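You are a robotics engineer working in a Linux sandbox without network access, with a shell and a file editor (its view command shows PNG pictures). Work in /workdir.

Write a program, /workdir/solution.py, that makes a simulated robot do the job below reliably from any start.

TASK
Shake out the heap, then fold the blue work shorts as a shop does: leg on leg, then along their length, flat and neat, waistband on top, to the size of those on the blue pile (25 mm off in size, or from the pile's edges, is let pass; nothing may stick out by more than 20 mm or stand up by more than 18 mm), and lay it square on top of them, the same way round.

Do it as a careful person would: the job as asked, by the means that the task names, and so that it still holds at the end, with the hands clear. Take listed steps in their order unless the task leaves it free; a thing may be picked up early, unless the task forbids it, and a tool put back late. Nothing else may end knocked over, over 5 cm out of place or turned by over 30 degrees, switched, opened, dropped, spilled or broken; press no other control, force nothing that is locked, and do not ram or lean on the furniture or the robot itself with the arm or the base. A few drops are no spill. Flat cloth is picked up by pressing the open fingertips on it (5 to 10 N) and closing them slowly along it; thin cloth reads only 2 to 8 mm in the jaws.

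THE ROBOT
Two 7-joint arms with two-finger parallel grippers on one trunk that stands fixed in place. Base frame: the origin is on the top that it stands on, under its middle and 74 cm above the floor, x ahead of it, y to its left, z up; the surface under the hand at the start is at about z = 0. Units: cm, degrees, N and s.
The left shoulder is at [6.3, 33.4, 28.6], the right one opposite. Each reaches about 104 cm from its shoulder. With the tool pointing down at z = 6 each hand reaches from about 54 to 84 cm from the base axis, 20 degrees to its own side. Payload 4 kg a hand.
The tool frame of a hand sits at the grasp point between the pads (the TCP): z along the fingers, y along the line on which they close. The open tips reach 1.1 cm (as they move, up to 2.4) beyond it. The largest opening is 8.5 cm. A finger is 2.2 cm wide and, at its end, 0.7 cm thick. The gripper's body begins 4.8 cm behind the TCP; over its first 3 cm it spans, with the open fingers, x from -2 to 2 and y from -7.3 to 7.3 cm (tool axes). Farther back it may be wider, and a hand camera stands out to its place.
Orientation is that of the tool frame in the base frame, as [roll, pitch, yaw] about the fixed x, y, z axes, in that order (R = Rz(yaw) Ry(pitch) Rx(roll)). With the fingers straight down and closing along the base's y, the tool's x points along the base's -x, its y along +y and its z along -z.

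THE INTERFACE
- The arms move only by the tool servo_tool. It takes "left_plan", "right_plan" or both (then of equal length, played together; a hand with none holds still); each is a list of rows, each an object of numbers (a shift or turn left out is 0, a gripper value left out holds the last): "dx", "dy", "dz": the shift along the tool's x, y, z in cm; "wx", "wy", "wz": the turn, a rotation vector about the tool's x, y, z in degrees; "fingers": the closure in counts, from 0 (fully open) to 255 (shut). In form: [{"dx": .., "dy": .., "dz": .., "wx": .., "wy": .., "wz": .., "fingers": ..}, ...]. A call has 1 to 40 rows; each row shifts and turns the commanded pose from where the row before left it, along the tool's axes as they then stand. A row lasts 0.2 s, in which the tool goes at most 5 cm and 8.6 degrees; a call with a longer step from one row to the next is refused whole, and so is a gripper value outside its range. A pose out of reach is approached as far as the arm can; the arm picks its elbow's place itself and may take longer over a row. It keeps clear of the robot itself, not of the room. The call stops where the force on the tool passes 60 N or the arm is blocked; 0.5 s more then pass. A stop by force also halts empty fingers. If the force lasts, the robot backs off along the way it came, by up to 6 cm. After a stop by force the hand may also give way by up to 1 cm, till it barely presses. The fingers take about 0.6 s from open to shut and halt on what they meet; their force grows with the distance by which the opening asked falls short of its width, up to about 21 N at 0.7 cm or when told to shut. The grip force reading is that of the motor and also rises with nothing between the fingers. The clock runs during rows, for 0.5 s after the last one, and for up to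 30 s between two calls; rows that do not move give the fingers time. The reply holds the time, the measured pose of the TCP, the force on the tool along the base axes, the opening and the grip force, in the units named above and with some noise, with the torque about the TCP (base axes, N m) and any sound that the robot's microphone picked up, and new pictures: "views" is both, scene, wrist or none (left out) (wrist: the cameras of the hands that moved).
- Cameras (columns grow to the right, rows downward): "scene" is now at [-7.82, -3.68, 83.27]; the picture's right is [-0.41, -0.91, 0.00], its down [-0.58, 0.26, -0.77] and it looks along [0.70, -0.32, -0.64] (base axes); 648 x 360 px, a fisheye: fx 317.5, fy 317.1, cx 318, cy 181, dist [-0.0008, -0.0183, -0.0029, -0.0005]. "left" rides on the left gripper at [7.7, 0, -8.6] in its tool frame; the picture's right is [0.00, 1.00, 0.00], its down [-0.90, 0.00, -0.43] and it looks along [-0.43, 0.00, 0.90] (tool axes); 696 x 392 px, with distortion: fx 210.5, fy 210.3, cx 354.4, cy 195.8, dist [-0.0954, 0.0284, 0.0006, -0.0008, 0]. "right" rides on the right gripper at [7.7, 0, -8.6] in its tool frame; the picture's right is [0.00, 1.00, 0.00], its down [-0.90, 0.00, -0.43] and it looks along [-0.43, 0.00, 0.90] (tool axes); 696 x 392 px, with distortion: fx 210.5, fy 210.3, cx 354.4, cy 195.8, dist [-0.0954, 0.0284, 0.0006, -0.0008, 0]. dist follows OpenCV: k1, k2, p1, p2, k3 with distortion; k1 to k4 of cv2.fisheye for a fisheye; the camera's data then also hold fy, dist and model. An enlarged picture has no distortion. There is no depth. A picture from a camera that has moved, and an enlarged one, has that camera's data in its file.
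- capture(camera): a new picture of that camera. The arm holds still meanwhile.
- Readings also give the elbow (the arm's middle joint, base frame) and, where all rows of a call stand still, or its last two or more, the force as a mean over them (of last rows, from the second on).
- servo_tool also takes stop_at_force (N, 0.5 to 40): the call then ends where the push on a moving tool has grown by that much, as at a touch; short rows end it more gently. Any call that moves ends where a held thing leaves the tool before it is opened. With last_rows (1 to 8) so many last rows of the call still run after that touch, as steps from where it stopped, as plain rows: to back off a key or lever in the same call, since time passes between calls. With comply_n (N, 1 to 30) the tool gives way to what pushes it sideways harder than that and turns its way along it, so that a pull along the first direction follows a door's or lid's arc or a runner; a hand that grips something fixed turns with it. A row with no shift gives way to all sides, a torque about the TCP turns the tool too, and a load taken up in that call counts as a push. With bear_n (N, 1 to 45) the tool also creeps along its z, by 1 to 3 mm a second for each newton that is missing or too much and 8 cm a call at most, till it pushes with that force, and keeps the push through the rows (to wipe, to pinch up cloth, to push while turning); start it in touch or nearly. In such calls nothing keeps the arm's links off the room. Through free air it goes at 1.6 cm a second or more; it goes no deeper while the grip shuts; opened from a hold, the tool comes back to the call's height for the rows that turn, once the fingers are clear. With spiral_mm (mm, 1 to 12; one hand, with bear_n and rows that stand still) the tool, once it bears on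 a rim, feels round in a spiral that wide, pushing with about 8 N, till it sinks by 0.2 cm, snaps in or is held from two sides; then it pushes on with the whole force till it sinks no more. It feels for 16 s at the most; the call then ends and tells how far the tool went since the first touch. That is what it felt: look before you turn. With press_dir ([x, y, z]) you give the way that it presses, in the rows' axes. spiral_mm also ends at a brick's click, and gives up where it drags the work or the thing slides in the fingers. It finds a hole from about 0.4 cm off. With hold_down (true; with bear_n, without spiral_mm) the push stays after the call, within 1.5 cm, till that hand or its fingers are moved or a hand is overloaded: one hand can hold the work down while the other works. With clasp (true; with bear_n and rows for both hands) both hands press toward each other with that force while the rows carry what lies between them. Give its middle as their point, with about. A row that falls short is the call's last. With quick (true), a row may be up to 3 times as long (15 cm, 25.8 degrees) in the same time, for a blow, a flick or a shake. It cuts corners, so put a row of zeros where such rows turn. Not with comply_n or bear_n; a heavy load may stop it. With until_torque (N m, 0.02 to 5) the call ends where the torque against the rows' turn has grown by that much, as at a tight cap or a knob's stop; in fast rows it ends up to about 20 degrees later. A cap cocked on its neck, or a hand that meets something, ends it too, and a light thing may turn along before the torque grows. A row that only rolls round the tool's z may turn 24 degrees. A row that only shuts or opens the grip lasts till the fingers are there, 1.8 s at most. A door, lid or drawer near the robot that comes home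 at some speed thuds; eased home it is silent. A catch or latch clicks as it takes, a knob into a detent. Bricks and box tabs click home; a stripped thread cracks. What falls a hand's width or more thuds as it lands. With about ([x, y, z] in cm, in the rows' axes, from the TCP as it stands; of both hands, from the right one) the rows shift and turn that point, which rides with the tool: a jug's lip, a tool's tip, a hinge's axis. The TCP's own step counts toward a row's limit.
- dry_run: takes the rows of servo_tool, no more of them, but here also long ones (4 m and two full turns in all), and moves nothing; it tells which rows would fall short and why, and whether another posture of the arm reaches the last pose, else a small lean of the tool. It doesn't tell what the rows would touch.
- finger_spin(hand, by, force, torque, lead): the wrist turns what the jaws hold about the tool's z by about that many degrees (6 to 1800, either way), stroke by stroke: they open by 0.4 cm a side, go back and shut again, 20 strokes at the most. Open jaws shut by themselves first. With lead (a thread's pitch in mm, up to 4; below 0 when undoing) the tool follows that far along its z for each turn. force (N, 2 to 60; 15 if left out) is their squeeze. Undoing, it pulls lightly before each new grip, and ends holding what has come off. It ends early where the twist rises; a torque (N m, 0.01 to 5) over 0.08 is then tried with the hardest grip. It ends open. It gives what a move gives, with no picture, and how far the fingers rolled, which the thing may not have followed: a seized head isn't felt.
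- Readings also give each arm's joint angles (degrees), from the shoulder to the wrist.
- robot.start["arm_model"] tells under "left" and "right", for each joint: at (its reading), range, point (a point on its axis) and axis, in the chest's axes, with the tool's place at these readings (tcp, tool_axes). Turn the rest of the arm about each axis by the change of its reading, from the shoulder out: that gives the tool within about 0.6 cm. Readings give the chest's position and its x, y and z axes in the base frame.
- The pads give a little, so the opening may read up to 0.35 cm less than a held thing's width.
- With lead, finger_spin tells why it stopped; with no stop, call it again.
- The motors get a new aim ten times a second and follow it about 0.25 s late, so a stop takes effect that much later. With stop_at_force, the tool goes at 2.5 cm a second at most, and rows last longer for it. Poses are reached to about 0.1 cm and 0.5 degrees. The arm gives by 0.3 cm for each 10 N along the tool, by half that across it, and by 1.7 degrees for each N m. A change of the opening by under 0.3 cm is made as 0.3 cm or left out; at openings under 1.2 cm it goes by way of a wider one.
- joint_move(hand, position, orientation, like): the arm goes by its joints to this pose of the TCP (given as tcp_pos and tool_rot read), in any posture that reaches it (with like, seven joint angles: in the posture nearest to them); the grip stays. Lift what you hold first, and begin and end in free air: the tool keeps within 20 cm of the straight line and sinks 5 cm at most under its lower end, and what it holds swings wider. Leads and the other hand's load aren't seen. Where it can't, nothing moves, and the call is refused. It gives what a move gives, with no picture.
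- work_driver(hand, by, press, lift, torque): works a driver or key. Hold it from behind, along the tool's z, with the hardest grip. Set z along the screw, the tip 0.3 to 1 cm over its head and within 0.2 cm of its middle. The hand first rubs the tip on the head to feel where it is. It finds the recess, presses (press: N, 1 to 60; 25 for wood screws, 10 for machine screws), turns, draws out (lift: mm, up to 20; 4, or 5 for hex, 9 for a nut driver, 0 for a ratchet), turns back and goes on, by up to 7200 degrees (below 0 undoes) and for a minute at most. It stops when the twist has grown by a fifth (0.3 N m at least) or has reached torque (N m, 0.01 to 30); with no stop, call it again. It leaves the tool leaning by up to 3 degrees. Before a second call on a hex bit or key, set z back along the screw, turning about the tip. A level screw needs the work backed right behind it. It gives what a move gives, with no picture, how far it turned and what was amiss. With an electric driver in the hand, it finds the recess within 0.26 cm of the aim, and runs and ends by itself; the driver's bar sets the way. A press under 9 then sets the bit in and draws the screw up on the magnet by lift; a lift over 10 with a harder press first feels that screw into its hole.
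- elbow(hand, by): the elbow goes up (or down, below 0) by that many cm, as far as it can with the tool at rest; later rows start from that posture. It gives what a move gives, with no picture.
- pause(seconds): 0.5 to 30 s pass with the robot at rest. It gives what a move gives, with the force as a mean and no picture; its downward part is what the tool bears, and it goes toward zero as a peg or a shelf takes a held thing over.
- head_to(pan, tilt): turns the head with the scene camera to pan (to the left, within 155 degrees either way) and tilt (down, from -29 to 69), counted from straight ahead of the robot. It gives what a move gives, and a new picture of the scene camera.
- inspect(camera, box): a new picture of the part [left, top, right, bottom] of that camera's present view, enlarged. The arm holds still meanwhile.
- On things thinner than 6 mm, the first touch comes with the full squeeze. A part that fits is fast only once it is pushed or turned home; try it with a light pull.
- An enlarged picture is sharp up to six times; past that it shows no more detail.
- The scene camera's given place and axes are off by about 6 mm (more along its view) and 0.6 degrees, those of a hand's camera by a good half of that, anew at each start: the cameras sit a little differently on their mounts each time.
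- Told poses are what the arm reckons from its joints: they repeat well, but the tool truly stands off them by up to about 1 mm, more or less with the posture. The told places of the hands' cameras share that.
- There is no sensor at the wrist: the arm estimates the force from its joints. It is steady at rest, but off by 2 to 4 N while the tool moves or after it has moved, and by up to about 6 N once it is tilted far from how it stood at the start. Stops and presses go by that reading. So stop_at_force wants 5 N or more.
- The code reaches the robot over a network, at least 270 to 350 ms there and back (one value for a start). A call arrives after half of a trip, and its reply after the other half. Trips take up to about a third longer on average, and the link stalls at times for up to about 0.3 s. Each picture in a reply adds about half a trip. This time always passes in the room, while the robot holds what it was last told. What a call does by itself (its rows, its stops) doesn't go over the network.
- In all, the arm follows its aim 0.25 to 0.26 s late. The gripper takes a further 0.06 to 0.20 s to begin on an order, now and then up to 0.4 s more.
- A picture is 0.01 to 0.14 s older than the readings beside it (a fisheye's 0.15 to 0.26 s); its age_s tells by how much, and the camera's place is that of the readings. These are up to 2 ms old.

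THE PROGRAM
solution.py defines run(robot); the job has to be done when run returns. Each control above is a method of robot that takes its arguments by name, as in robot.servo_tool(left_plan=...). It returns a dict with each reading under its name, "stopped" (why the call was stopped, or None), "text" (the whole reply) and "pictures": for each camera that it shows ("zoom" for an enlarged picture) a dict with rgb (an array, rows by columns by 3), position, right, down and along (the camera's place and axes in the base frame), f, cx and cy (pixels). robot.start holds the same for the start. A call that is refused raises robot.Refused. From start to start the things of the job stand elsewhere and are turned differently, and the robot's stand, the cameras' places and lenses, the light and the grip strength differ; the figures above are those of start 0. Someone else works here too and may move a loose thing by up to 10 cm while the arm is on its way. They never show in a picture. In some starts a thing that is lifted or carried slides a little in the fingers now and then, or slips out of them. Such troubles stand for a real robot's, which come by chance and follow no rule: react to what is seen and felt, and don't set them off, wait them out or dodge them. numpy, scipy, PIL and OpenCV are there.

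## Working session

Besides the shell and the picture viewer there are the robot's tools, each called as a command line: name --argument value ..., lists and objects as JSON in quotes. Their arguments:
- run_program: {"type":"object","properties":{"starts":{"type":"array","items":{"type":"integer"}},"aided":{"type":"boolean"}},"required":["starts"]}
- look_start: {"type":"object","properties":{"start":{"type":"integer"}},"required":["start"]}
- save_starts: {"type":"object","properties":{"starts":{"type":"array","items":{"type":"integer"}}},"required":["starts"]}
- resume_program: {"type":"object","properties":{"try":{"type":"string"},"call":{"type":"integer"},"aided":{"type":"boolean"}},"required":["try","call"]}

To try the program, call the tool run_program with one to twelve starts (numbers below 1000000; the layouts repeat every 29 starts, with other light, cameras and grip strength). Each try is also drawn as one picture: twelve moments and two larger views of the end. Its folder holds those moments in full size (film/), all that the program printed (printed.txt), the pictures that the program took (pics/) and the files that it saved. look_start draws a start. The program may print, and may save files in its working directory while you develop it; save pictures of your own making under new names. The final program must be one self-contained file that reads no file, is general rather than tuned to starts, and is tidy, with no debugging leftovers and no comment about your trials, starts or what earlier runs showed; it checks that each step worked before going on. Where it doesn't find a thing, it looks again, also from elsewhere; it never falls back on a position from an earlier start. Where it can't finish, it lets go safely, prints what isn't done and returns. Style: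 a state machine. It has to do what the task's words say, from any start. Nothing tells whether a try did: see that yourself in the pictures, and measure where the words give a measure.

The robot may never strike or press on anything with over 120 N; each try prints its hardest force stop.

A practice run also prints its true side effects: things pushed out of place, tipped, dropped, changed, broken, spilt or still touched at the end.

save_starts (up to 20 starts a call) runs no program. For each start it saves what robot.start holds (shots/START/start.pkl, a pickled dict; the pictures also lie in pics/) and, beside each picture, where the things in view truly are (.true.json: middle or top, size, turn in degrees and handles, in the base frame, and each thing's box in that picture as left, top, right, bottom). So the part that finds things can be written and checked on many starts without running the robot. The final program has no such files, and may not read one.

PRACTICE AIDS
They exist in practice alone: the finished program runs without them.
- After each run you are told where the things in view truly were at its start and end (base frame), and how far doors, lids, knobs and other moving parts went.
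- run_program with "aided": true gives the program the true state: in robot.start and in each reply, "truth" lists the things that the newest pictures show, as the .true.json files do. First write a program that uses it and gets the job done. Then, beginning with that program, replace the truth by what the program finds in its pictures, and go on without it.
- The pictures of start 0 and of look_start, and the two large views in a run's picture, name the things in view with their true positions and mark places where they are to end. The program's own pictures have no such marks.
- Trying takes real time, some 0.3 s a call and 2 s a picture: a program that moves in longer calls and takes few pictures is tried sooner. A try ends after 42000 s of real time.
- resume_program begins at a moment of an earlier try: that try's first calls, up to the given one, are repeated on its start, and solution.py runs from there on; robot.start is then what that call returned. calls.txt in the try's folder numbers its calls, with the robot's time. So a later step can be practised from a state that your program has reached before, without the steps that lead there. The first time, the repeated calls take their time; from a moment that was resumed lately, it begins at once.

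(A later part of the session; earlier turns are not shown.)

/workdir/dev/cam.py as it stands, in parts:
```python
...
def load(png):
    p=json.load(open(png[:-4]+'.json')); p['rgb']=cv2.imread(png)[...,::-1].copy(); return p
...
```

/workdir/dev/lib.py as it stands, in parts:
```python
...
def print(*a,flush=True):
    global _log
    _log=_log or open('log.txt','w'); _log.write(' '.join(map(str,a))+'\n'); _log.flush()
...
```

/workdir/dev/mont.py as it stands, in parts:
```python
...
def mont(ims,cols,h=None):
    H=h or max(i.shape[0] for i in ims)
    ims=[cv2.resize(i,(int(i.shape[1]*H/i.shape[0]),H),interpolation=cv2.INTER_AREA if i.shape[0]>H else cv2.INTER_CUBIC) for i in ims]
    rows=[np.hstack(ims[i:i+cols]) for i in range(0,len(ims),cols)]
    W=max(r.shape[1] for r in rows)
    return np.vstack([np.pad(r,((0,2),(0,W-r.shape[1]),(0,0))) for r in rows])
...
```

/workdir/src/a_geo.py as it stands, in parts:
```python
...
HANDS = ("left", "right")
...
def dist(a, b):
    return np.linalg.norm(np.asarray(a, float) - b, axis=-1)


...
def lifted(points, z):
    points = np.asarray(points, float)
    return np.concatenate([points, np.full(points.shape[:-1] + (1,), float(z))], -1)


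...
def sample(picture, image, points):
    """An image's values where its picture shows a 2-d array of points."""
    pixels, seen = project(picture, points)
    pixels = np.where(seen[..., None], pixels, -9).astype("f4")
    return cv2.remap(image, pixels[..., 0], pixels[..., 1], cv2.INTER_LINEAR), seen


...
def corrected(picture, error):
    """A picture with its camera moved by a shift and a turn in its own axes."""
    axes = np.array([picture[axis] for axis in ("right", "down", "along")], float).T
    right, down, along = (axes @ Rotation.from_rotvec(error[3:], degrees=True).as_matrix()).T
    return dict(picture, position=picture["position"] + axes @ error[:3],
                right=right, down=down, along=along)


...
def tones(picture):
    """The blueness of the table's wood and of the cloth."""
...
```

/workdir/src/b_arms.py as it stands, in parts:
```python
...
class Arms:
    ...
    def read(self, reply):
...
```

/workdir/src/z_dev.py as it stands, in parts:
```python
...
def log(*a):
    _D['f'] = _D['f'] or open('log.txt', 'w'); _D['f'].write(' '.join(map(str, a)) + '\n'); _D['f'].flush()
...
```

View /workdir/dev/m.png

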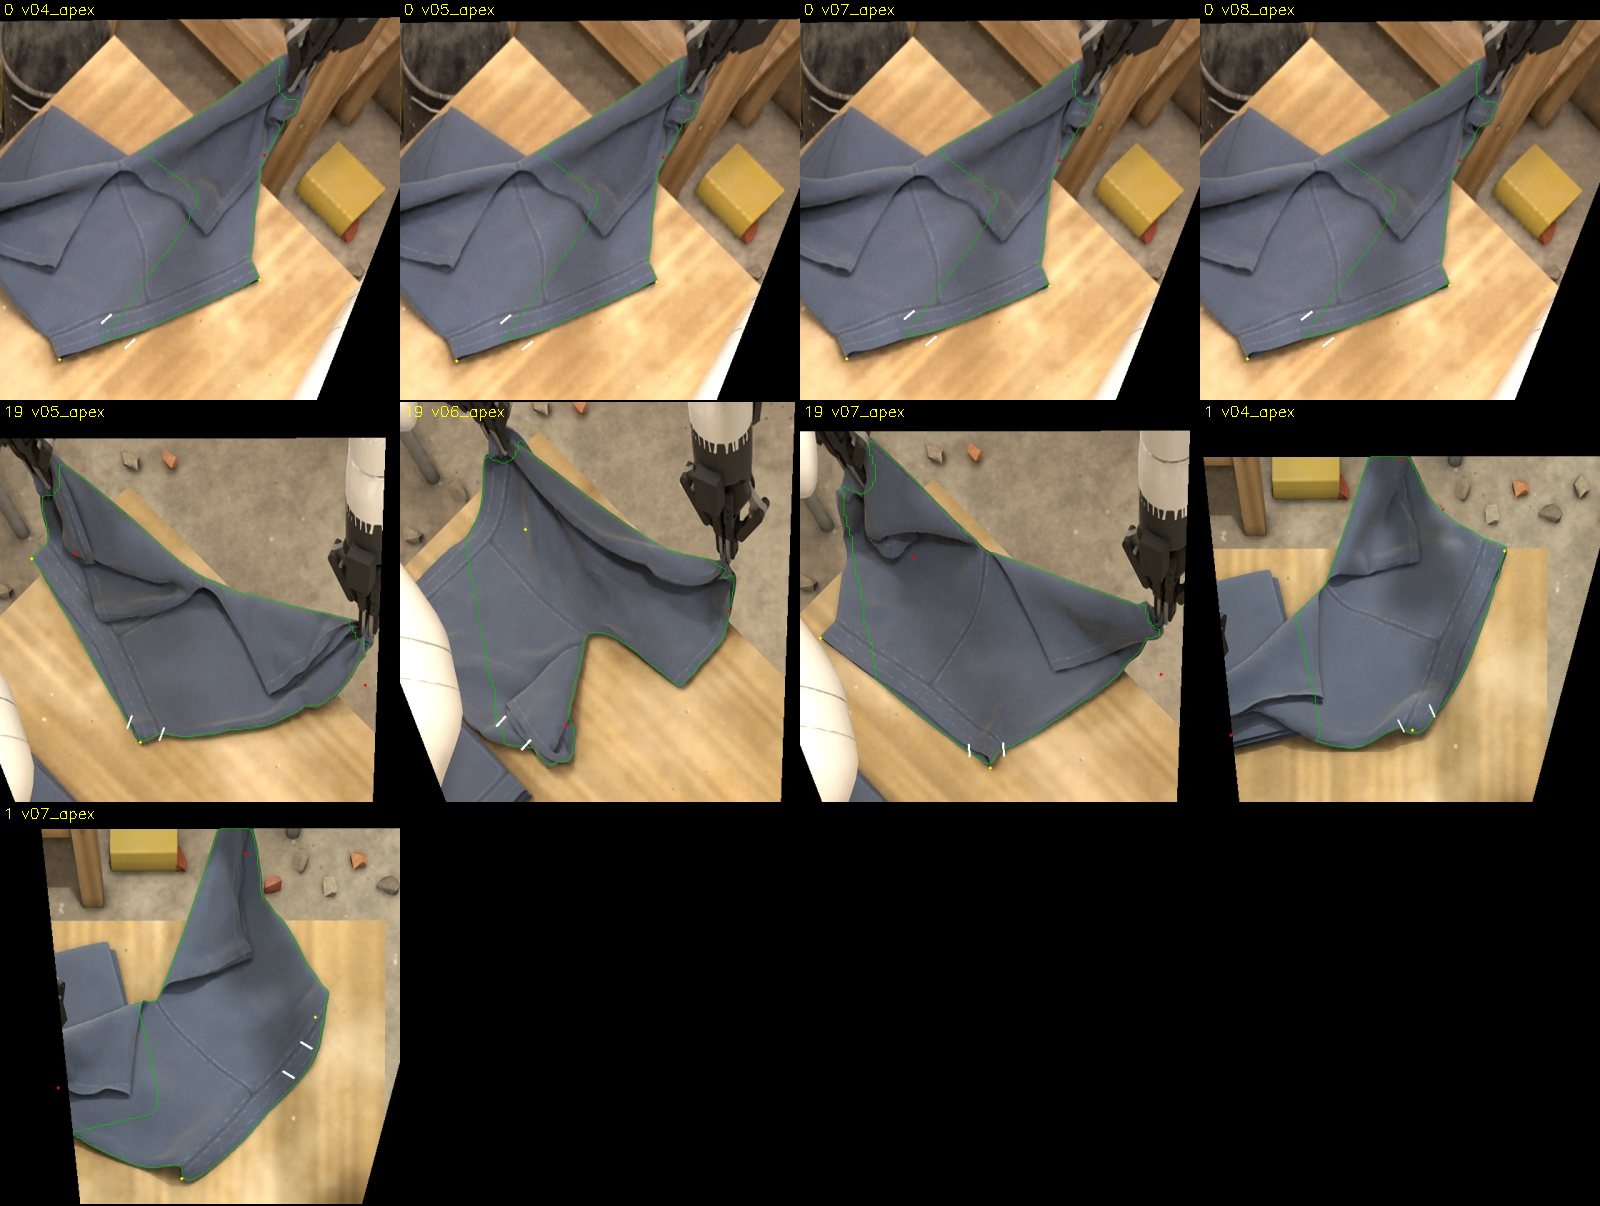

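```bash
cd /workdir; python3 dev/brief.py 035 | cut -c1-700; grep -n "PAIR_PATH =\|stretch(" runs/035_start2/solution.py runs/032_start2/solution.py; ls runs/035_start*/v*_{pair,apex}.jpg | wc -l;  ls runs/032_start*/v* | head -30; cat dev/cam.py
```

```text
## 2 L66.1@58 r:W0+12/0.51 trueL62 | s45.2 | L64.1@85 l:H0+2/0.51 trueL58 | s51.5 | pair@115 l:H0+3/0.49 r:H1+4/0.43 | LAY N 0.56 8.0 [[25,21],[23,-20]] | LAY F 0.45 7.5 [[18,22],[21,-22]] | LAY N 0.62 8.1 [[25,21],[25,-22]] | LAY Nfling 0.62 9.1 [[29,21],[25,-22]] | LAY Nfast 0.68 7.6 [[32,22],[32,-22]] | LAY Nslow 0.74 6.4 [[34,26],[35,-21]] | LAY Ffling 0.56 5.6 [[20,19],[30,-21]] | LAY E 0.71 6.2 [[35,22],[38,-24]]
## 3 L48.0@51 l:W1+3/0.81 trueL52 | s42.4 | L66.5@75 r:H1+1/0.52 trueL64 | s49.8 | apex@100 l:H0+4/0.48 r:H1+2/0.48 | pair 16.36657627551885 [ 68.  -10.5] 20.0 0.0003972639525990032 | apex@110 l:H0+4/0.48 r:H1+2/0.48 | apex@131 l:W1+11/0.7 r:H1+2/0.59 | apex@156 l:H0+4/0.37 r:H1+2/0.48 | L71.1@169 l:H0+4/0.33 trueL69 | s61.5 | pair@195 l:H0+4/0.33 r:H1+1/0.48 | LAY N 0.79 5.5 [[44,24],[40,-24]] | LAY F 0.74 5.5 [[36,21],[37,-25]] | LAY N 0.8 5.4 [[44,24],[41,-23]] | LAY Nfling 0.76 6.2 [[44,23],[38,-23]] | LAY Nfast 0.77 5.2 [[44,26],[36,-24]] | LAY Nslow 0.79 5.2 [[43,27],[36,-25]] | LAY Ffling 0.74 5.2 [[33,16],[37,-24]] | LAY E 0.83 6.4 [[44,26],[38,-25]]
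## 5 L52.8@53 r:W1+8/0.6 trueL60 | s43.8 | L63.4@79 l:H1+7/0.36 trueL63 | s48.5 | pair@106 l:H1+7/0.36 r:H0+1/0.44 | LAY F 0.77 5.3 [[38,-24],[38,27]] | LAY Nfling 0.69 7.6 [[37,-23],[41,20]] | LAY Nlow 0.74 6.0 [[37,-24],[43,28]] | LAY E 0.8 6.5 [[39,-25],[45,24]] | LAY Fslow 0.63 5.0 [[38,-16],[40,21]] | LAY F 0.61 5.0 [[40,-15],[40,19]] | LAY Nwave 0.75 5.7 [[38,-16],[41,19]] | LAY Nfling 0.74 5.5 [[41,-14],[45,18]]
## 8 L52.1@53 r:W1+8/0.55 trueL60 | s41.5 | L54.5@85 l:H1+4/0.64 trueL60 | s44.8 | apex@112 l:H1+3/0.64 r:W1+1/0.64 | apex@138 l:H1+3/0.61 r:H0+9/0.29 | apex@157 l:H1+4/0.64 r:W1+3/0.64 | pair 8.81129474631929 [ 65.  -19.5] -50.0 1.7589624480328905 | apex@168 l:H1+4/0.64 r:W1+3/0.61 | L47.0@181 r:W1+3/0.49 trueL52 | s39.7
## 10 L47.2@52 l:W1+2/0.77 trueL52 | s42.4 | L69.9@76 r:H1+3/0.38 trueL65 | s52.0 | apex@99 l:H0+7/0.73 r:H1+3/0.38 | SHORT 1.3 time: 112.3 | left_tcp_pos: [40.03, 4.81, 57.87] | left_tool_rot: | SETBACK a move was stopped: stopped in row 12 (right hand): the arm was blo | L67.4@133 l:W0+3/0.28 trueL64 | s46.2 | L63.9@158 r:H0+1/0.66 trueL63 | s43.1 | pair@184 l:H1+3/0.53 r:H0+1/0.66 | LAY F 0.68 6.1 [[32,-21],[35,21]] | LAY Nfling 0.75 6.0 [[38,-19],[40,21]] | LAY Nlow 0.83 6.1 [[42,-23],[44,23]] | LAY E 0.86 7.3 [[40,-25],[44,26]] | LAY Fslow 0.78 6.2 [[34,-24],[38,22]] | LAY F 0.77 6.0 [[34,-23],[37,22]] | LAY Nwave 0.84 6.1 [[38,-22],[40,24]] | LAY Nfling 0.75 6.1 [[42,-22],[41,23]]
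## 11 L64.3@50 r:W0+10/0.57 trueL61 | s44.3 | L65.1@83 l:H0+2/0.63 trueL63 | s49.4 | apex@111 l:H0+2/0.6 r:W0+3/0.33 | pair@134 l:H0+3/0.48 r:H1+2/0.39 | LAY N 0.86 5.1 [[41,27],[43,-26]] | LAY F 0.78 5.0 [[36,25],[41,-25]] | LAY N 0.83 5.1 [[42,26],[43,-27]] | LAY Nfling 0.69 6.2 [[37,23],[38,-23]] | LAY Nfast 0.84 5.3 [[40,28],[43,-26]] | SHORT 13.3 time: 220.6 | left_tcp_pos: [49.55, 11.34, 7.12] | left_tool_rot | SHORT 13.4 time: 221.8 | left_tcp_pos: [48.66, 12.46, 6.96] | left_tool_rot | SHORT 13.3 time: 222.9 | left_tcp_pos: [48.19, 13.14, 6.72] | left_tool_rot | SHORT 13.2 time: 223.9 | left_tcp_pos: [47.97, 13.44, 6.68] | left_tool_rot | SETBACK an arm can't get where it should
## 15 L48.2@59 r:W1+6/0.48 trueL58 | s48.2 | L65.5@88 l:H1+4/0.37 trueL66 | s52.1 | apex@122 l:H1+3/0.37 r:W1+8/0.48 | pair@148 l:H1+3/0.37 r:H0+2/0.33 | LAY N 0.89 5.5 [[43,-29],[44,26]] | LAY F 0.8 5.6 [[41,-24],[42,28]] | LAY N 0.9 5.4 [[42,-29],[44,26]] | LAY Nfling 0.87 6.2 [[42,-28],[34,25]] | SHORT 10.8 time: 224.6 | left_tcp_pos: [32.54, 18.24, 5.62] | left_tool_rot | SHORT 10.5 time: 225.6 | left_tcp_pos: [32.69, 18.44, 5.43] | left_tool_rot | SHORT 10.3 time: 226.6 | left_tcp_pos: [32.63, 18.49, 5.45] | left_tool_rot | SHORT 10.1 time: 227.6 | left_tcp_pos: [32.71, 18.51, 5.55] | left_tool_rot | SETBACK an arm can't get where it should
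## 16 L63.7@56 r:W0+11/0.59 trueL61 | s43.9 | L57.3@83 l:H0+3/0.73 trueL60 | s54.5 | pair@113 l:H0+3/0.73 r:H1+5/0.53 | LAY F 0.81 5.2 [[39,24],[42,-25]] | LAY Nfling 0.84 5.3 [[42,26],[38,-29]] | LAY Nlow 0.89 5.2 [[43,26],[42,-29]] | LAY E 0.85 6.3 [[42,26],[40,-25]] | LAY Fslow 0.78 5.1 [[38,22],[40,-25]] | LAY F 0.8 5.0 [[40,24],[40,-25]] | SHORT 4.8 time: 220.8 | left_tcp_pos: [32.92, 16.13, 7.47] | left_tool_rot: | SHORT 4.7 time: 221.8 | left_tcp_pos: [29.96, 16.05, 5.53] | left_tool_rot: | SHORT 4.6 time: 222.9 | left_tcp_pos: [29.86, 16.03, 5.52] | left_tool_rot: | SHORT 4.5 time: 223.9 | left_tcp_pos: [29.87, 16.04, 5.53] | left_tool_rot: | SETBACK an arm can't get where it should
## 17 L42.9@55 l:W1+2/0.91 trueL49 | s42.0 | L49.1@81 r:H1+5/0.8 trueL55 | s40.0 | L53.0@115 l:H0+2/0.35 trueL65 | s55.7 | apex@147 l:W1+2/0.32 r:H1+2/0.4 | SETBACK a move was stopped: stopped in row 15 (right hand): the arm was blo | SHORT 1.5 time: 179.6 | left_tcp_pos: [28.1, -10.06, 80.18] | left_tool_rot | L71.0@185 l:W0+3/0.48 trueL68 | s46.6
## 21 L46.6@51 l:W1+2/0.81 trueL51 | s39.1 | L51.5@78 r:H1+7/0.68 trueL54 | s36.1 | L43.9@102 l:W1+3/0.99 trueL57 | s52.4 | apex@129 l:W1+3/0.87 r:H1+2/0.4 | pair 11.313708498984761 [ 69.5 -12. ] 30.0 0.23023303918682808 | apex@141 l:W1+3/0.84 r:H1+2/0.4 | apex@165 l:W0+4/0.56 r:H1+2/0.4 | apex@188 l:H0+10/0.4 r:H1+2/0.37 | pair 16.58364779650319 [69.5 -9. ] 30.0 0.162748213337295
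## 27 L48.2@52 l:W1+4/0.52 trueL58 | s43.4 | L64.5@77 r:H1+3/0.4 trueL66 | s48.2 | apex@104 l:H0+1/0.64 r:H1+3/0.4 | pair 10.583802883137317 [ 69.5 -13.5] 30.0 0.3139629917606044 | apex@117 l:H0+0/0.64 r:H1+3/0.4 | L48.5@129 l:H0+1/0.6 trueL63 | s58.5 | apex@153 l:H0+1/0.48 r:H1+2/0.4 | pair 9.36121593216773 [ 69.5 -13.5] 30.0 0.2190369027122187 | apex@166 l:H0+2/0.48 r:H1+2/0.4 | L65.4@180 r:H1+2/0.4 trueL66 | s51.9
## 28 L51.0@57 r:W1+8/0.57 trueL60 | s48.4 | L65.1@91 l:H1+4/0.27 trueL69 | s53.2 | apex@117 l:H1+4/0.27 r:W1+5/0.57 | pair@138 l:H1+4/0.27 r:H0+3/0.45 | LAY N 0.71 5.2 [[40,-24],[38,20]] | LAY F 0.7 5.4 [[37,-25],[40,18]] | SHORT 8.4 time: 188.2 | left_tcp_pos: [47.95, 13.61, 9.4] | left_tool_rot:  | SHORT 8.4 time: 189.2 | left_tcp_pos: [45.73, 15.45, 7.44] | left_tool_rot: | SHORT 8.3 time: 190.3 | left_tcp_pos: [44.48, 16.47, 6.49] | left_tool_rot: | SHORT 8.3 time: 191.5 | left_tcp_pos: [44.0, 17.02, 5.87] | left_tool_rot:  | SETBACK an arm can't get where it should
runs/035_start2/solution.py:1016:PAIR_PATH = [(39, 46), (26, 39), (15, 29), (0, 13)]
runs/032_start2/solution.py:1006:PAIR_PATH = [(39, 46), (26, 39), (15, 29), (0, 13)]
29
runs/032_start0/v01_heap.jpg
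runs/032_start0/v02_tail.jpg
runs/032_start0/v03_tail.jpg
runs/032_start0/v04_apex.jpg
runs/032_start0/v05_apex.jpg
runs/032_start0/v06_apex.jpg
runs/032_start0/v07_apex.jpg
runs/032_start0/v08_apex.jpg
runs/032_start0/v09_tail.jpg
runs/032_start11/v01_heap.jpg
runs/032_start11/v02_tail.jpg
runs/032_start11/v03_tail.jpg
runs/032_start11/v04_apex.jpg
runs/032_start11/v05_apex.jpg
runs/032_start11/v06_apex.jpg
runs/032_start11/v07_apex.jpg
runs/032_start11/v08_apex.jpg
runs/032_start11/v09_tail.jpg
runs/032_start14/v01_heap.jpg
runs/032_start14/v02_tail.jpg
runs/032_start14/v03_tail.jpg
runs/032_start14/v04_tail.jpg
runs/032_start14/v05_tail.jpg
runs/032_start14/v06_tail.jpg
runs/032_start15/v01_heap.jpg
runs/032_start15/v02_tail.jpg
runs/032_start15/v03_tail.jpg
runs/032_start15/v04_apex.jpg
runs/032_start15/v05_pair.jpg
runs/032_start15/v06_whang.jpg
import numpy as np, cv2, json
def project(p, P):
    P=np.asarray(P,float); d=P-np.asarray(p['position'])
    x=d@np.asarray(p['right']); y=d@np.asarray(p['down']); z=d@np.asarray(p['along'])
    k=p.get('dist'); f=p['f']; fy=p.get('fy',f)
    if k is not None and p.get('model')=='fisheye':
        r=np.hypot(x,y)+1e-9; t=np.arctan2(r,z); t2=t*t
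        td=t*(1+k[0]*t2+k[1]*t2**2+k[2]*t2**3+k[3]*t2**4)
        u=x/r*td; v=y/r*td; ok=t<1.15
    else:
        ok=z>0.5; z=np.where(ok,z,1); u=x/z; v=y/z
        if k is not None:
            r2=u*u+v*v; ok&=r2<5
            g=1+k[0]*r2+k[1]*r2**2+k[4]*r2**3
            u,v=u*g+2*k[2]*u*v+k[3]*(r2+2*u*u), v*g+k[2]*(r2+2*v*v)+2*k[3]*u*v
    return np.stack([u*f+p['cx'], v*fy+p['cy']],-1), ok
def topdown(p, x0,x1,y0,y1,res=0.2,z=0.0):
    xs=np.arange(x1,x0,-res); ys=np.arange(y1,y0,-res)
    X,Y=np.meshgrid(xs,ys,indexing='ij')
    uv,ok=project(p,np.stack([X,Y,np.full_like(X,z)],-1))
    uv[~ok]=-10
    return cv2.remap(p['rgb'],uv[...,0].astype('f4'),uv[...,1].astype('f4'),cv2.INTER_CUBIC)
def load(png):
    p=json.load(open(png[:-4]+'.json')); p['rgb']=cv2.imread(png)[...,::-1].copy(); return p
def ray(p,uv):
    uv=np.asarray(uv,float).reshape(-1,1,2); K=np.array([[p['f'],0,p['cx']],[0,p.get('fy',p['f']),p['cy']],[0,0,1]])
    k=p.get('dist')
    if k is None: n=(uv[:,0]-[p['cx'],p['cy']])/p['f']
    elif p['model']=='fisheye': n=cv2.fisheye.undistortPoints(uv,K,np.array(k))[:,0]
    else: n=cv2.undistortPointsIter(uv,K,np.array(k),None,None,(3,30,1e-6))[:,0]
    d=n[:,:1]*np.array(p['right'])+n[:,1:]*np.array(p['down'])+np.array(p['along'])
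    return d/np.linalg.norm(d,axis=1)[:,None]
def tri(obs):
    A=np.zeros((3,3));b=np.zeros(3)
    for p,uv in obs:
        d=ray(p,uv)[0]; M=np.eye(3)-np.outer(d,d); A+=M; b+=M@np.array(p['position'])
    return np.linalg.solve(A,b)
def onz(p,uv,z):
    d=ray(p,uv); o=np.array(p['position']); return o+d*((z-o[2])/d[:,2])[:,None]
```

```bash
cd /workdir; cat runs/037_start24/pics/050_zoom.json; echo; cat runs/037_start24/pics/016_scene.json; echo; grep -c . runs/035_start2/log.txt; grep -h "^show" runs/035_start2/log.txt runs/032_start0/log.txt | cut -c1-200; grep -n inspect runs/035_start2/calls.txt; ls runs/035_start2/pics | grep png | tr '\n' ' '; head -12 runs/032_start0/log.txt | cut -c1-200
```

```text
{"position": [-8.12, 0.01, 81.48], "right": [0.0016, -1.0, 0.0], "down": [-0.7873, -0.0013, -0.6166], "along": [0.6166, 0.001, -0.7873], "f": 1016.4, "cx": 211.9, "cy": 241.9, "age_s": 0.219}
{"position": [-8.12, 0.01, 81.48], "right": [0.0015, -1.0, 0.0], "down": [-0.7873, -0.0012, -0.6166], "along": [0.6166, 0.0009, -0.7873], "f": 317.5, "cx": 318.0, "cy": 181.0, "fy": 317.1, "dist": [-0.0008, -0.0183, -0.0029, -0.0005], "model": "fisheye", "age_s": 0.23}
62
show heap t 27.8 cpu 53 | l [39.9,55.9,26.1,0.2,-0.1,0.1] F[1,0,0] w8.48 J[-39,15,-6,93,2,72,32] | r [40.1,-55.9,26.1,0.0,-0.1,-0.2] F[0,0,-2] w8.53 J[-38,16,-6,92,2,72,32]
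show tail t 62.3 cpu 432 | l [40.0,56.0,26.0,0.2,-0.1,0.1] F[0,-1,0] w8.48 J[-39,16,-6,93,2,72,32] | r [76.2,-33.8,38.0,44.3,23.0,-0.0] F[0,0,-3] w0.51 J[-6,40,-17,36,13,82,40]
show tail t 89.4 cpu 984 | l [37.5,37.2,36.1,-62.8,-0.1,-0.0] F[-2,-2,-2] w0.51 J[9,0,17,92,0,88,71] | r [40.0,-56.1,26.1,0.1,0.1,-0.2] F[0,0,-1] w5.0 J[-38,16,-6,93,2,72,33]
show pair t 115.0 cpu 1579 | l [45.1,16.8,13.0,44.9,0.1,-0.1] F[0,-1,0] w0.49 J[1,29,-30,104,18,52,-84] | r [81.5,-19.5,13.0,45.0,15.0,2.5] F[0,0,0] w0.43 J[9,61,-2,36,3,68,34]
show layN t 136.8 cpu 2051 | l [31.3,15.0,3.0,-9.8,-0.8,-0.3] F[0,-1,0] w0.68 J[13,32,-28,130,33,26,-59] | r [25.8,-15.5,3.3,-10.4,-12.7,2.5] F[-1,0,0] w0.73 J[23,30,-10,130,-8,30,-35]
show layF t 150.3 cpu 2389 | l [76.9,-2.5,3.5,-3.3,18.1,-1.0] F[-1,-2,0] w0.68 J[21,74,-38,34,49,65,-42] | r [75.2,-33.7,3.0,-3.4,-0.1,0.0] F[-1,0,0] w0.73 J[5,68,20,38,-19,76,4]
show layN t 163.2 cpu 2665 | l [31.1,15.3,3.0,-9.8,-1.0,0.2] F[0,-1,-1] w0.68 J[4,36,-42,130,46,32,-72] | r [25.6,-15.5,3.4,-10.1,-12.8,2.4] F[-1,0,-1] w0.73 J[38,29,10,131,-24,33,-18]
show layNfling t 171.7 cpu 2860 | l [31.1,15.4,3.0,-9.7,-1.3,0.1] F[0,-1,1] w0.68 J[3,36,-43,129,47,33,-73] | r [25.6,-15.8,3.3,-10.5,-12.7,2.2] F[0,2,-1] w0.73 J[39,29,12,131,-26,33,-16]
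show layNfast t 185.4 cpu 3222 | l [31.2,15.3,3.0,-9.8,-0.5,0.2] F[0,-1,0] w0.68 J[0,39,-49,130,54,36,-80] | r [25.6,-15.5,3.3,-10.4,-12.7,2.5] F[-1,2,-1] w0.73 J[44,30,17,131,-30,35,-11]
show layNslow t 201.8 cpu 3556 | l [31.4,15.3,2.8,-9.9,-0.7,0.0] F[0,-1,0] w0.68 J[-6,44,-58,129,61,42,-86] | r [25.7,-15.6,3.3,-10.4,-12.8,2.3] F[0,0,-2] w0.73 J[49,31,25,131,-35,37,-5]
show layFfling t 210.9 cpu 3696 | l [76.8,-2.4,3.5,-3.1,17.7,-1.4] F[-1,-3,0] w0.68 J[18,77,-56,34,67,70,-46] | r [75.2,-33.7,3.0,-3.1,-0.2,0.0] F[-1,0,-2] w0.73 J[10,70,39,38,-37,79,10]
show layE t 220.1 cpu 3805 | l [30.6,3.6,3.6,-8.1,0.1,-0.0] F[1,0,1] w0.68 J[11,51,-62,116,60,53,-98] | r [26.0,-27.5,4.1,-8.5,-20.3,2.8] F[-1,1,-1] w0.73 J[37,35,42,131,-33,48,23]
show heap t 27.4 cpu 44 | l [40.2,56.1,25.9,-0.1,-0.1,-0.2] F[0,0,-1] w8.52 J[-39,16,-6,92,2,72,32] | r [40.0,-55.9,26.1,-0.3,-0.2,0.0] F[0,0,0] w8.52 J[-39,16,-6,92,2,72,32]
show tail t 59.9 cpu 532 | l [39.9,56.0,26.0,-0.1,0.0,0.4] F[1,1,-1] w8.52 J[-39,15,-6,93,2,72,32] | r [51.6,-44.6,19.9,49.7,-0.2,0.4] F[0,-2,1] w0.65 J[-32,29,-28,88,14,67,52]
show tail t 90.7 cpu 1036 | l [26.9,47.7,20.1,-47.3,0.4,-0.1] F[1,-1,-1] w0.68 J[5,-3,40,126,2,56,81] | r [40.0,-56.0,26.1,0.2,-0.1,-0.1] F[0,0,0] w5.0 J[-45,16,-14,92,4,72,30]
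show apex t 116.8 cpu 1404 | l [56.4,6.0,13.1,30.0,-0.0,-0.1] F[0,-1,0] w0.65 J[10,48,-38,71,29,70,-78] | r [82.6,-39.1,13.1,30.0,14.8,-1.3] F[0,0,0] w0.59 J[-2,61,10,35,-10,69,38]
show apex t 129.6 cpu 1574 | l [56.5,6.0,13.1,30.0,-0.1,-0.0] F[1,0,-1] w0.65 J[9,49,-40,70,31,71,-79] | r [82.4,-39.3,13.0,29.7,14.7,-1.3] F[-1,-1,0] w0.53 J[-2,61,12,36,-12,69,39]
show apex t 141.7 cpu 1754 | l [56.6,5.8,13.1,29.6,0.1,0.0] F[3,0,0] w0.65 J[8,50,-42,70,33,72,-80] | r [82.5,-39.2,13.1,29.7,14.9,-1.5] F[0,0,0] w0.48 J[-1,61,13,36,-13,69,39]
show apex t 153.8 cpu 1943 | l [56.6,5.9,13.1,29.9,-0.0,-0.1] F[1,0,0] w0.65 J[7,50,-44,70,34,72,-81] | r [82.5,-39.0,13.1,30.0,15.0,-1.5] F[-2,0,0] w0.48 J[0,61,17,36,-16,69,40]
show apex t 166.8 cpu 2110 | l [56.5,5.8,13.2,30.0,0.1,-0.4] F[2,0,0] w0.59 J[7,51,-46,70,35,72,-81] | r [82.6,-39.0,13.0,29.5,14.9,-1.3] F[-1,1,1] w0.48 J[1,62,20,36,-19,70,40]
show tail t 190.2 cpu 2430 | l [26.2,50.9,19.8,-47.5,0.3,-0.3] F[1,0,0] w0.59 J[-38,1,4,123,-1,56,90] | r [39.9,-55.8,26.0,0.0,0.0,0.0] F[-2,-1,1] w5.0 J[-10,16,31,94,-9,72,43]
5:5 20.8 s inspect
6:6 21.3 s inspect
8:8 23.9 s inspect
9:9 24.4 s inspect
12:12 30.0 s inspect
20:20 62.6 s inspect
29:29 89.7 s inspect
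35:35 115.3 s inspect
42:42 131.8 s inspect
44:44 137.1 s inspect
48:48 146.2 s inspect
50:50 150.6 s inspect
54:54 158.2 s inspect
56:56 163.5 s inspect
59:59 172.1 s inspect
64:64 185.7 s inspect
69:69 202.1 s inspect
72:72 211.2 s inspect
75:75 220.4 s inspect
000_left.png 000_right.png 000_scene.png 005_scene.png 007_zoom.png 008_zoom.png 011_zoom.png 012_zoom.png 014_scene.png 015_zoom.png 016_scene.png 023_scene.png 025_zoom.png 036_scene.png 038_zoom.png 047_zoom.png 056_zoom.png 059_zoom.png 064_zoom.png 066_zoom.png 071_zoom.png 074_zoom.png 077_zoom.png 084_zoom.png 090_zoom.png 094_zoom.png 098_zoom.png VAR {'limit': 170, 'wgrip': 'diag', 'wend': 2.0, 'wsweep': 3.0, 'nopen': 4.5, 'hstretch': 0.0, 'hend': 2.0, 'hsweep': 3.0, 'hfit': 0.25, 'fopen': 5.0, 'fback': 1.8, 'fend': 2.5, 'fsweep': 0.0}
== look_round
calib 4 [ 0.29  0.13 -0.12  0.45  0.18 -0.25]
pile 0.08 [ 68.1 -14.4] 55.6
pile 0.114 [ 67.8 -15. ] 54.9
plan right ([35.0, 2.0], 100.0, 1.9) ([35.0, 2.0], -70.0, 1.2) ([70.0, -16.0], 30.0, 0.1) ([32.0, -21.0], 65.0, 2.0) ([26.0, -16.0], 20.0, 5.0)
== take_heap
show heap t 27.4 cpu 44 | l [40.2,56.1,25.9,-0.1,-0.1,-0.2] F[0,0,-1] w8.52 J[-39,16,-6,92,2,72,32] | r [40.0,-55.9,26.1,-0.3,-0.2,0.0] F[0,0,0] w8.52 J[-39,16,-6,92,2,72,32]
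   T [[45.5, -40.8, 0.1], [39.6, -50.2, 0.1], [36.8, -49.9, 2.6], [42.6, -37.7, 0.5]] neck [40.1, -52.7, 4.5] top 9.5 open 0.19 box [[41.2, -62.8], [57.0, -43.8], [47.2, -31.5], [31.4, -50.2]]
pinch t 42.1 cpu 229 | l [40.2,56.1,25.9,-0.1,-0.1,-0.2] F[0,0,-1] w8.52 J[-39,16,-6,92,2,72,32] | r [41.9,-59.8,0.5,-36.5,0.7,-0.1] F[1,2,9] w0.88 J[-37,41,0,107,-1,32,1]
== take_tail
hang L 62.1 t 55.8 cpu 466 | l [39.9,56.0,26.0,-0.1,-0.1,0.4] F[1,1,-1] w8.52 J[-39,15,-6,93,2,72,32] | r [35.8,1.6,78.6,49.8,36.9,44.1] F[0,-2,-1] w0.65 J[-4,1,-54,34,1,88,0]
```

```bash
cd /workdir; cat > dev/data.py <<'E'
"""Collects the shown views of runs with their truth, for offline tests."""
import sys,glob,re,json,pickle,os; sys.path.insert(0,'/workdir/dev'); import cam
exec(open('/workdir/src/a_geo.py').read())
TB=pickle.load(open('/workdir/dev/tables.pkl','rb'))
def items(d):
    calls=[l.split() for l in open(d+'/calls.txt')]; calls=[(float(c[1]),c[3]) for c in calls if len(c)>3 and c[3] in('inspect','capture','head_to')]
    pics=[p for p in sorted(glob.glob(d+'/pics/*.png')) if not os.path.basename(p).startswith('000')]
    if len(pics)!=len(calls): print('mismatch',d,len(pics),len(calls)); return
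    L=open(d+'/log.txt').read().split('\n'); err=np.zeros(6); pile=None; tone=None; spot={}
    for i,l in enumerate(L):
        if l.startswith('calib'):
            err=np.array(l.split('[')[1].split(']')[0].split(),float); wood,tone=tones(corrected(fix(cam.load(pics[0])),err))
        if l.startswith('pile ') and float(l.split()[1])<0.16: pile=(np.array(l.split('[')[1].split(']')[0].split(),float),float(l.split()[-1]))
        if l.startswith('show ') and L[i+1].startswith('   T'):
            t=float(re.search(r' t ([\d.]+)',l).group(1)); k=next((j for j,c in enumerate(calls) if c[0]>t),None)
            if k is None: continue
            H={h:np.array(json.loads(p)) for h,p in re.findall(r'\| ([lr]) (\[[^]]*\]) F',l)}; W=re.findall(r' w([\d.]+) J',l)
            C=np.array(json.loads(L[i+1][5:].split(' neck')[0])); N=np.array(json.loads(L[i+1].split('neck ')[1].split(' top')[0]))
            yield dict(run=d.split('/')[-1],tag=l.split()[1],t=t,file=pics[k],err=err,tone=tone,wood=wood,pile=pile,poses={'left':H['l'],'right':H['r']},w=list(map(float,W)),C=C,neck=N,start=int(d.split('start')[-1]))
def fix(p):
    for k in('position','right','down','along'): p[k]=np.array(p[k])
    return p
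def pic(it):
    p=fix(cam.load(it['file'])); return corrected(p,it['err']) if ('zoom' in it['file'] or 'scene' in it['file']) else p
if __name__=='__main__':
    D=[it for r in sys.argv[1:] for d in sorted(glob.glob(f'/workdir/runs/{r}_start*')) for it in items(d)]
    pickle.dump(D,open('/workdir/dev/data.pkl','wb')); import collections; print(collections.Counter(i['tag'] for i in D))
E
python3 dev/data.py 032 035 037; python3 -c "
import pickle; T=pickle.load(open('/workdir/dev/tables.pkl','rb')); print(sorted(T)); P=pickle.load(open('/workdir/dev/piles.pkl','rb')); print(sorted(P))"
```

```text
Counter({'tail': 106, 'apex': 62, 'heap': 39, 'pair': 20, 'open': 14, 'layF': 11, 'layNfling': 9, 'layN': 9, 'halved': 6, 'placed': 6, 'final': 6, 'layE': 5, 'layNlow': 3, 'layFslow': 3, 'layNfast': 3, 'pile': 2, 'layNwave': 2, 'layNslow': 2, 'layFfling': 2})
[0, 1, 2, 3, 4, 6, 7, 9, 11, 12, 13, 14, 15, 17, 19, 20, 22, 24, 25, 28]
[0, 1, 2, 3, 4, 5, 6, 7, 8, 9, 10, 11, 12, 13, 14, 15, 16, 17, 18, 19, 20, 21, 22, 23, 24, 25, 26, 27, 28]
```

```bash
cd /workdir; cat > dev/u1.py <<'E'
import sys; sys.path.insert(0,'/workdir/dev'); exec(open('/workdir/dev/data.py').read().split("if __name__")[0]); from mont import mont
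D=pickle.load(open('/workdir/dev/data.pkl','rb')); N=['H0','H1','W0','W1']
def held(it): return [N[dist(it['C'],it['poses'][h][:3]).argmin()]+'+%d'%dist(it['C'],it['poses'][h][:3]).min() for h in HANDS]
def top(it,mid,H=45,res=0.3):
    p=pic(it); xs=np.arange(H,-H,-res); G=np.stack(np.meshgrid(mid[0]+xs,mid[1]+xs,indexing='ij'),-1)
    im,ok=sample(p,p['rgb'],lifted(G,0.5)); im=np.clip(im*(125/np.median(im[ok])),0,255).astype('u1')[...,::-1].copy()
    c=lambda q:(int((mid[1]+H-q[1])/res),int((mid[0]+H-q[0])/res))
    for i,q in enumerate(it['C']): cv2.circle(im,c(q),2,(0,0,255) if i<2 else (0,255,255),-1)
    return im,c
if __name__=='__main__':
  ims=[]
  for k,it in enumerate(D):
    if it['tag'] in('pair','apex') and it['run'][:3] in sys.argv[2:]:
        h=held(it); kind=''.join(sorted(x[0] for x in h))
        if kind!=sys.argv[1]: continue
        im,c=top(it,it['C'][:,:2].mean(0)*0.5+it['C'][2:,:2].mean(0)*0.5,40,0.3); cv2.putText(im,'%d %s %s %s'%(k,it['run'].replace('_start','/'),it['tag'][0],' '.join(h)),(2,12),0,0.42,(0,255,255),1); ims.append(im)
  cv2.imwrite('/workdir/dev/m.png',mont(ims,7)); print(len(ims))
E
python3 dev/u1.py HH 032 035
```

```text
34
```

View /workdir/dev/m.png

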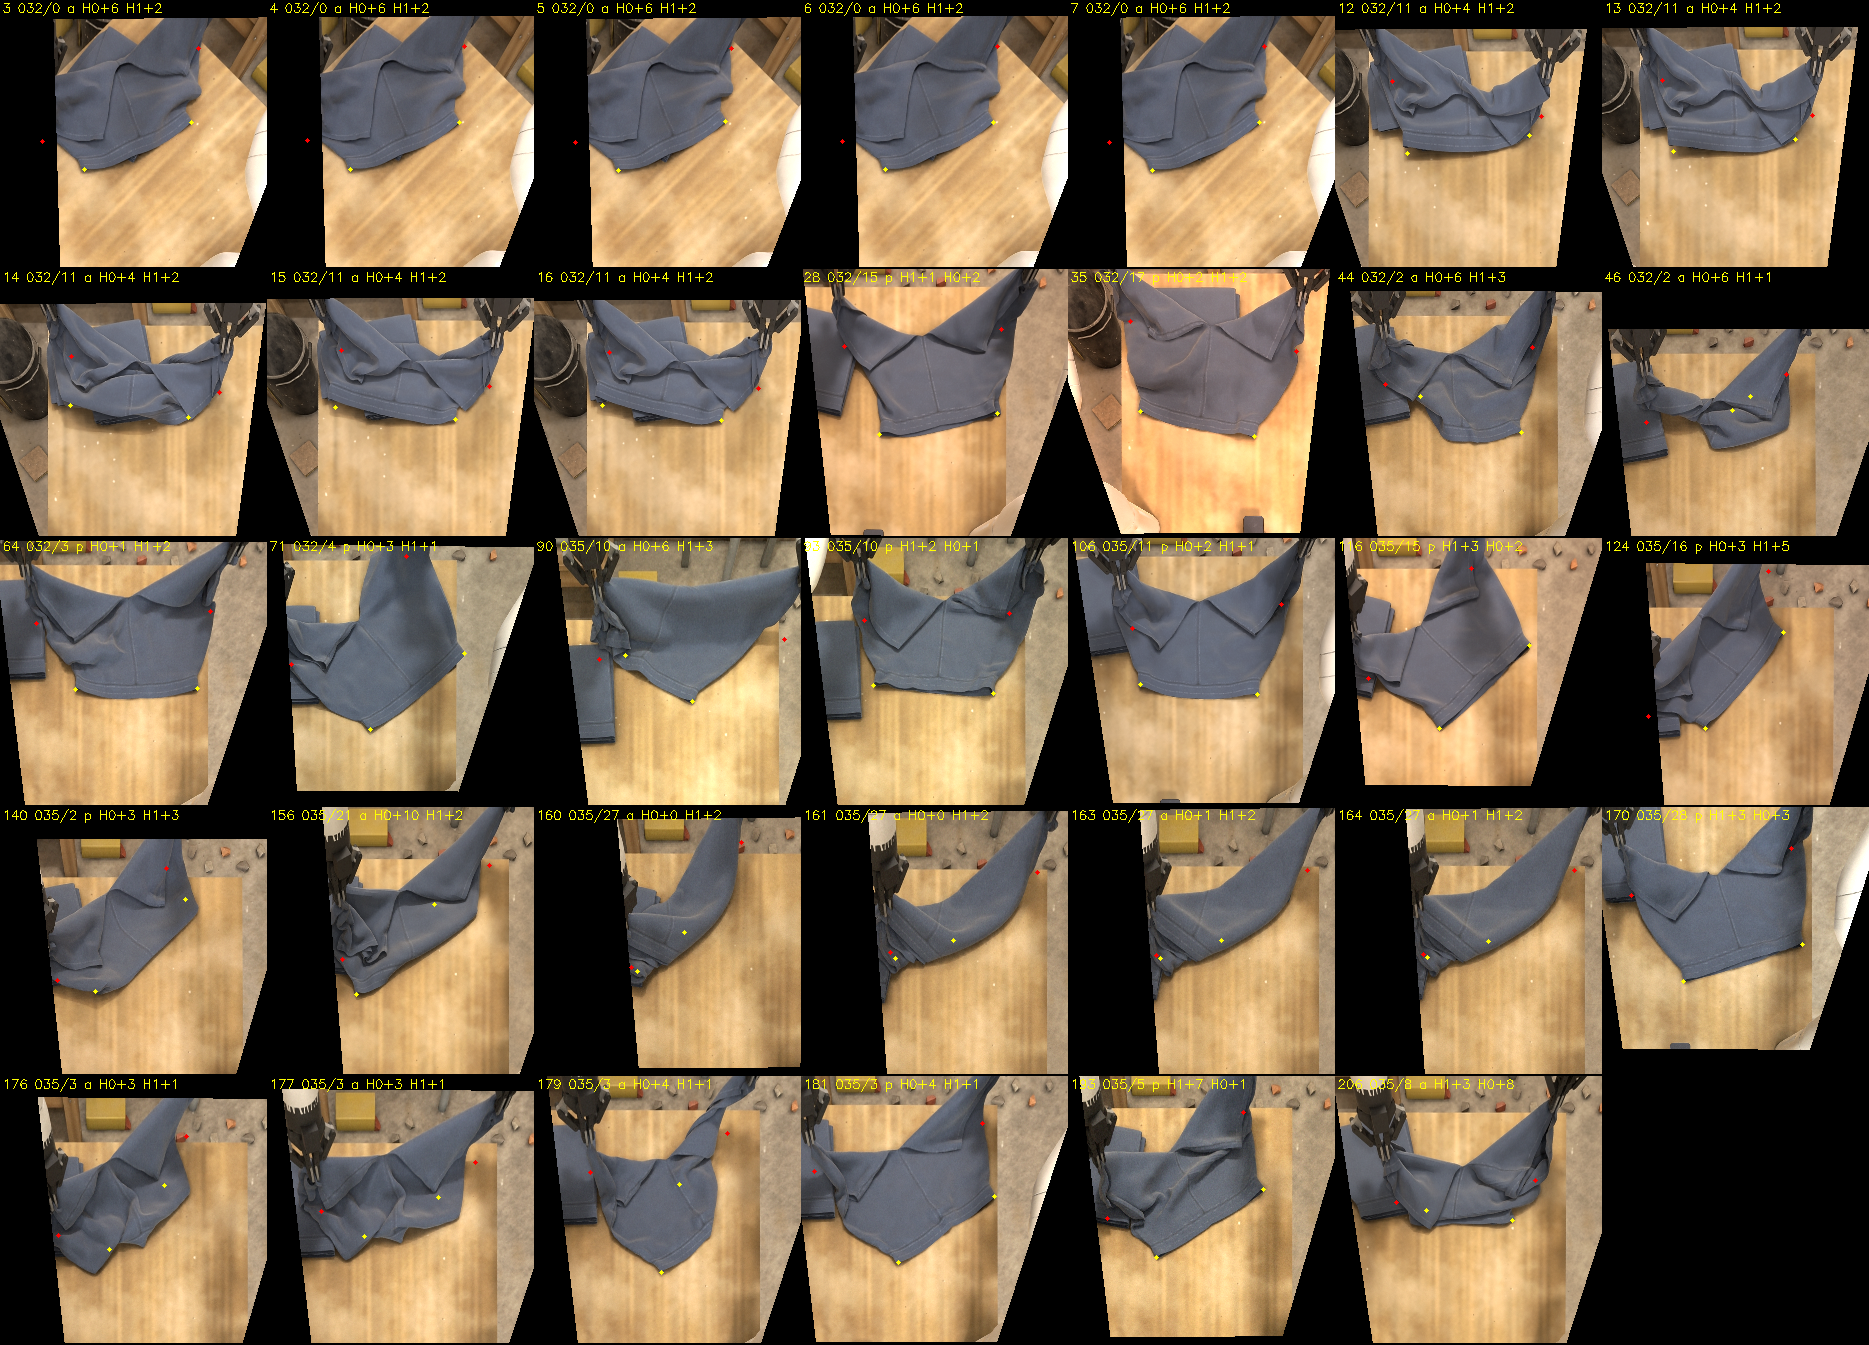

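```bash
cd /workdir; python3 dev/u1.py HH 037; cp dev/m.png dev/m1.png; python3 dev/u1.py HW 032 035 037
```

```text
20
26
```

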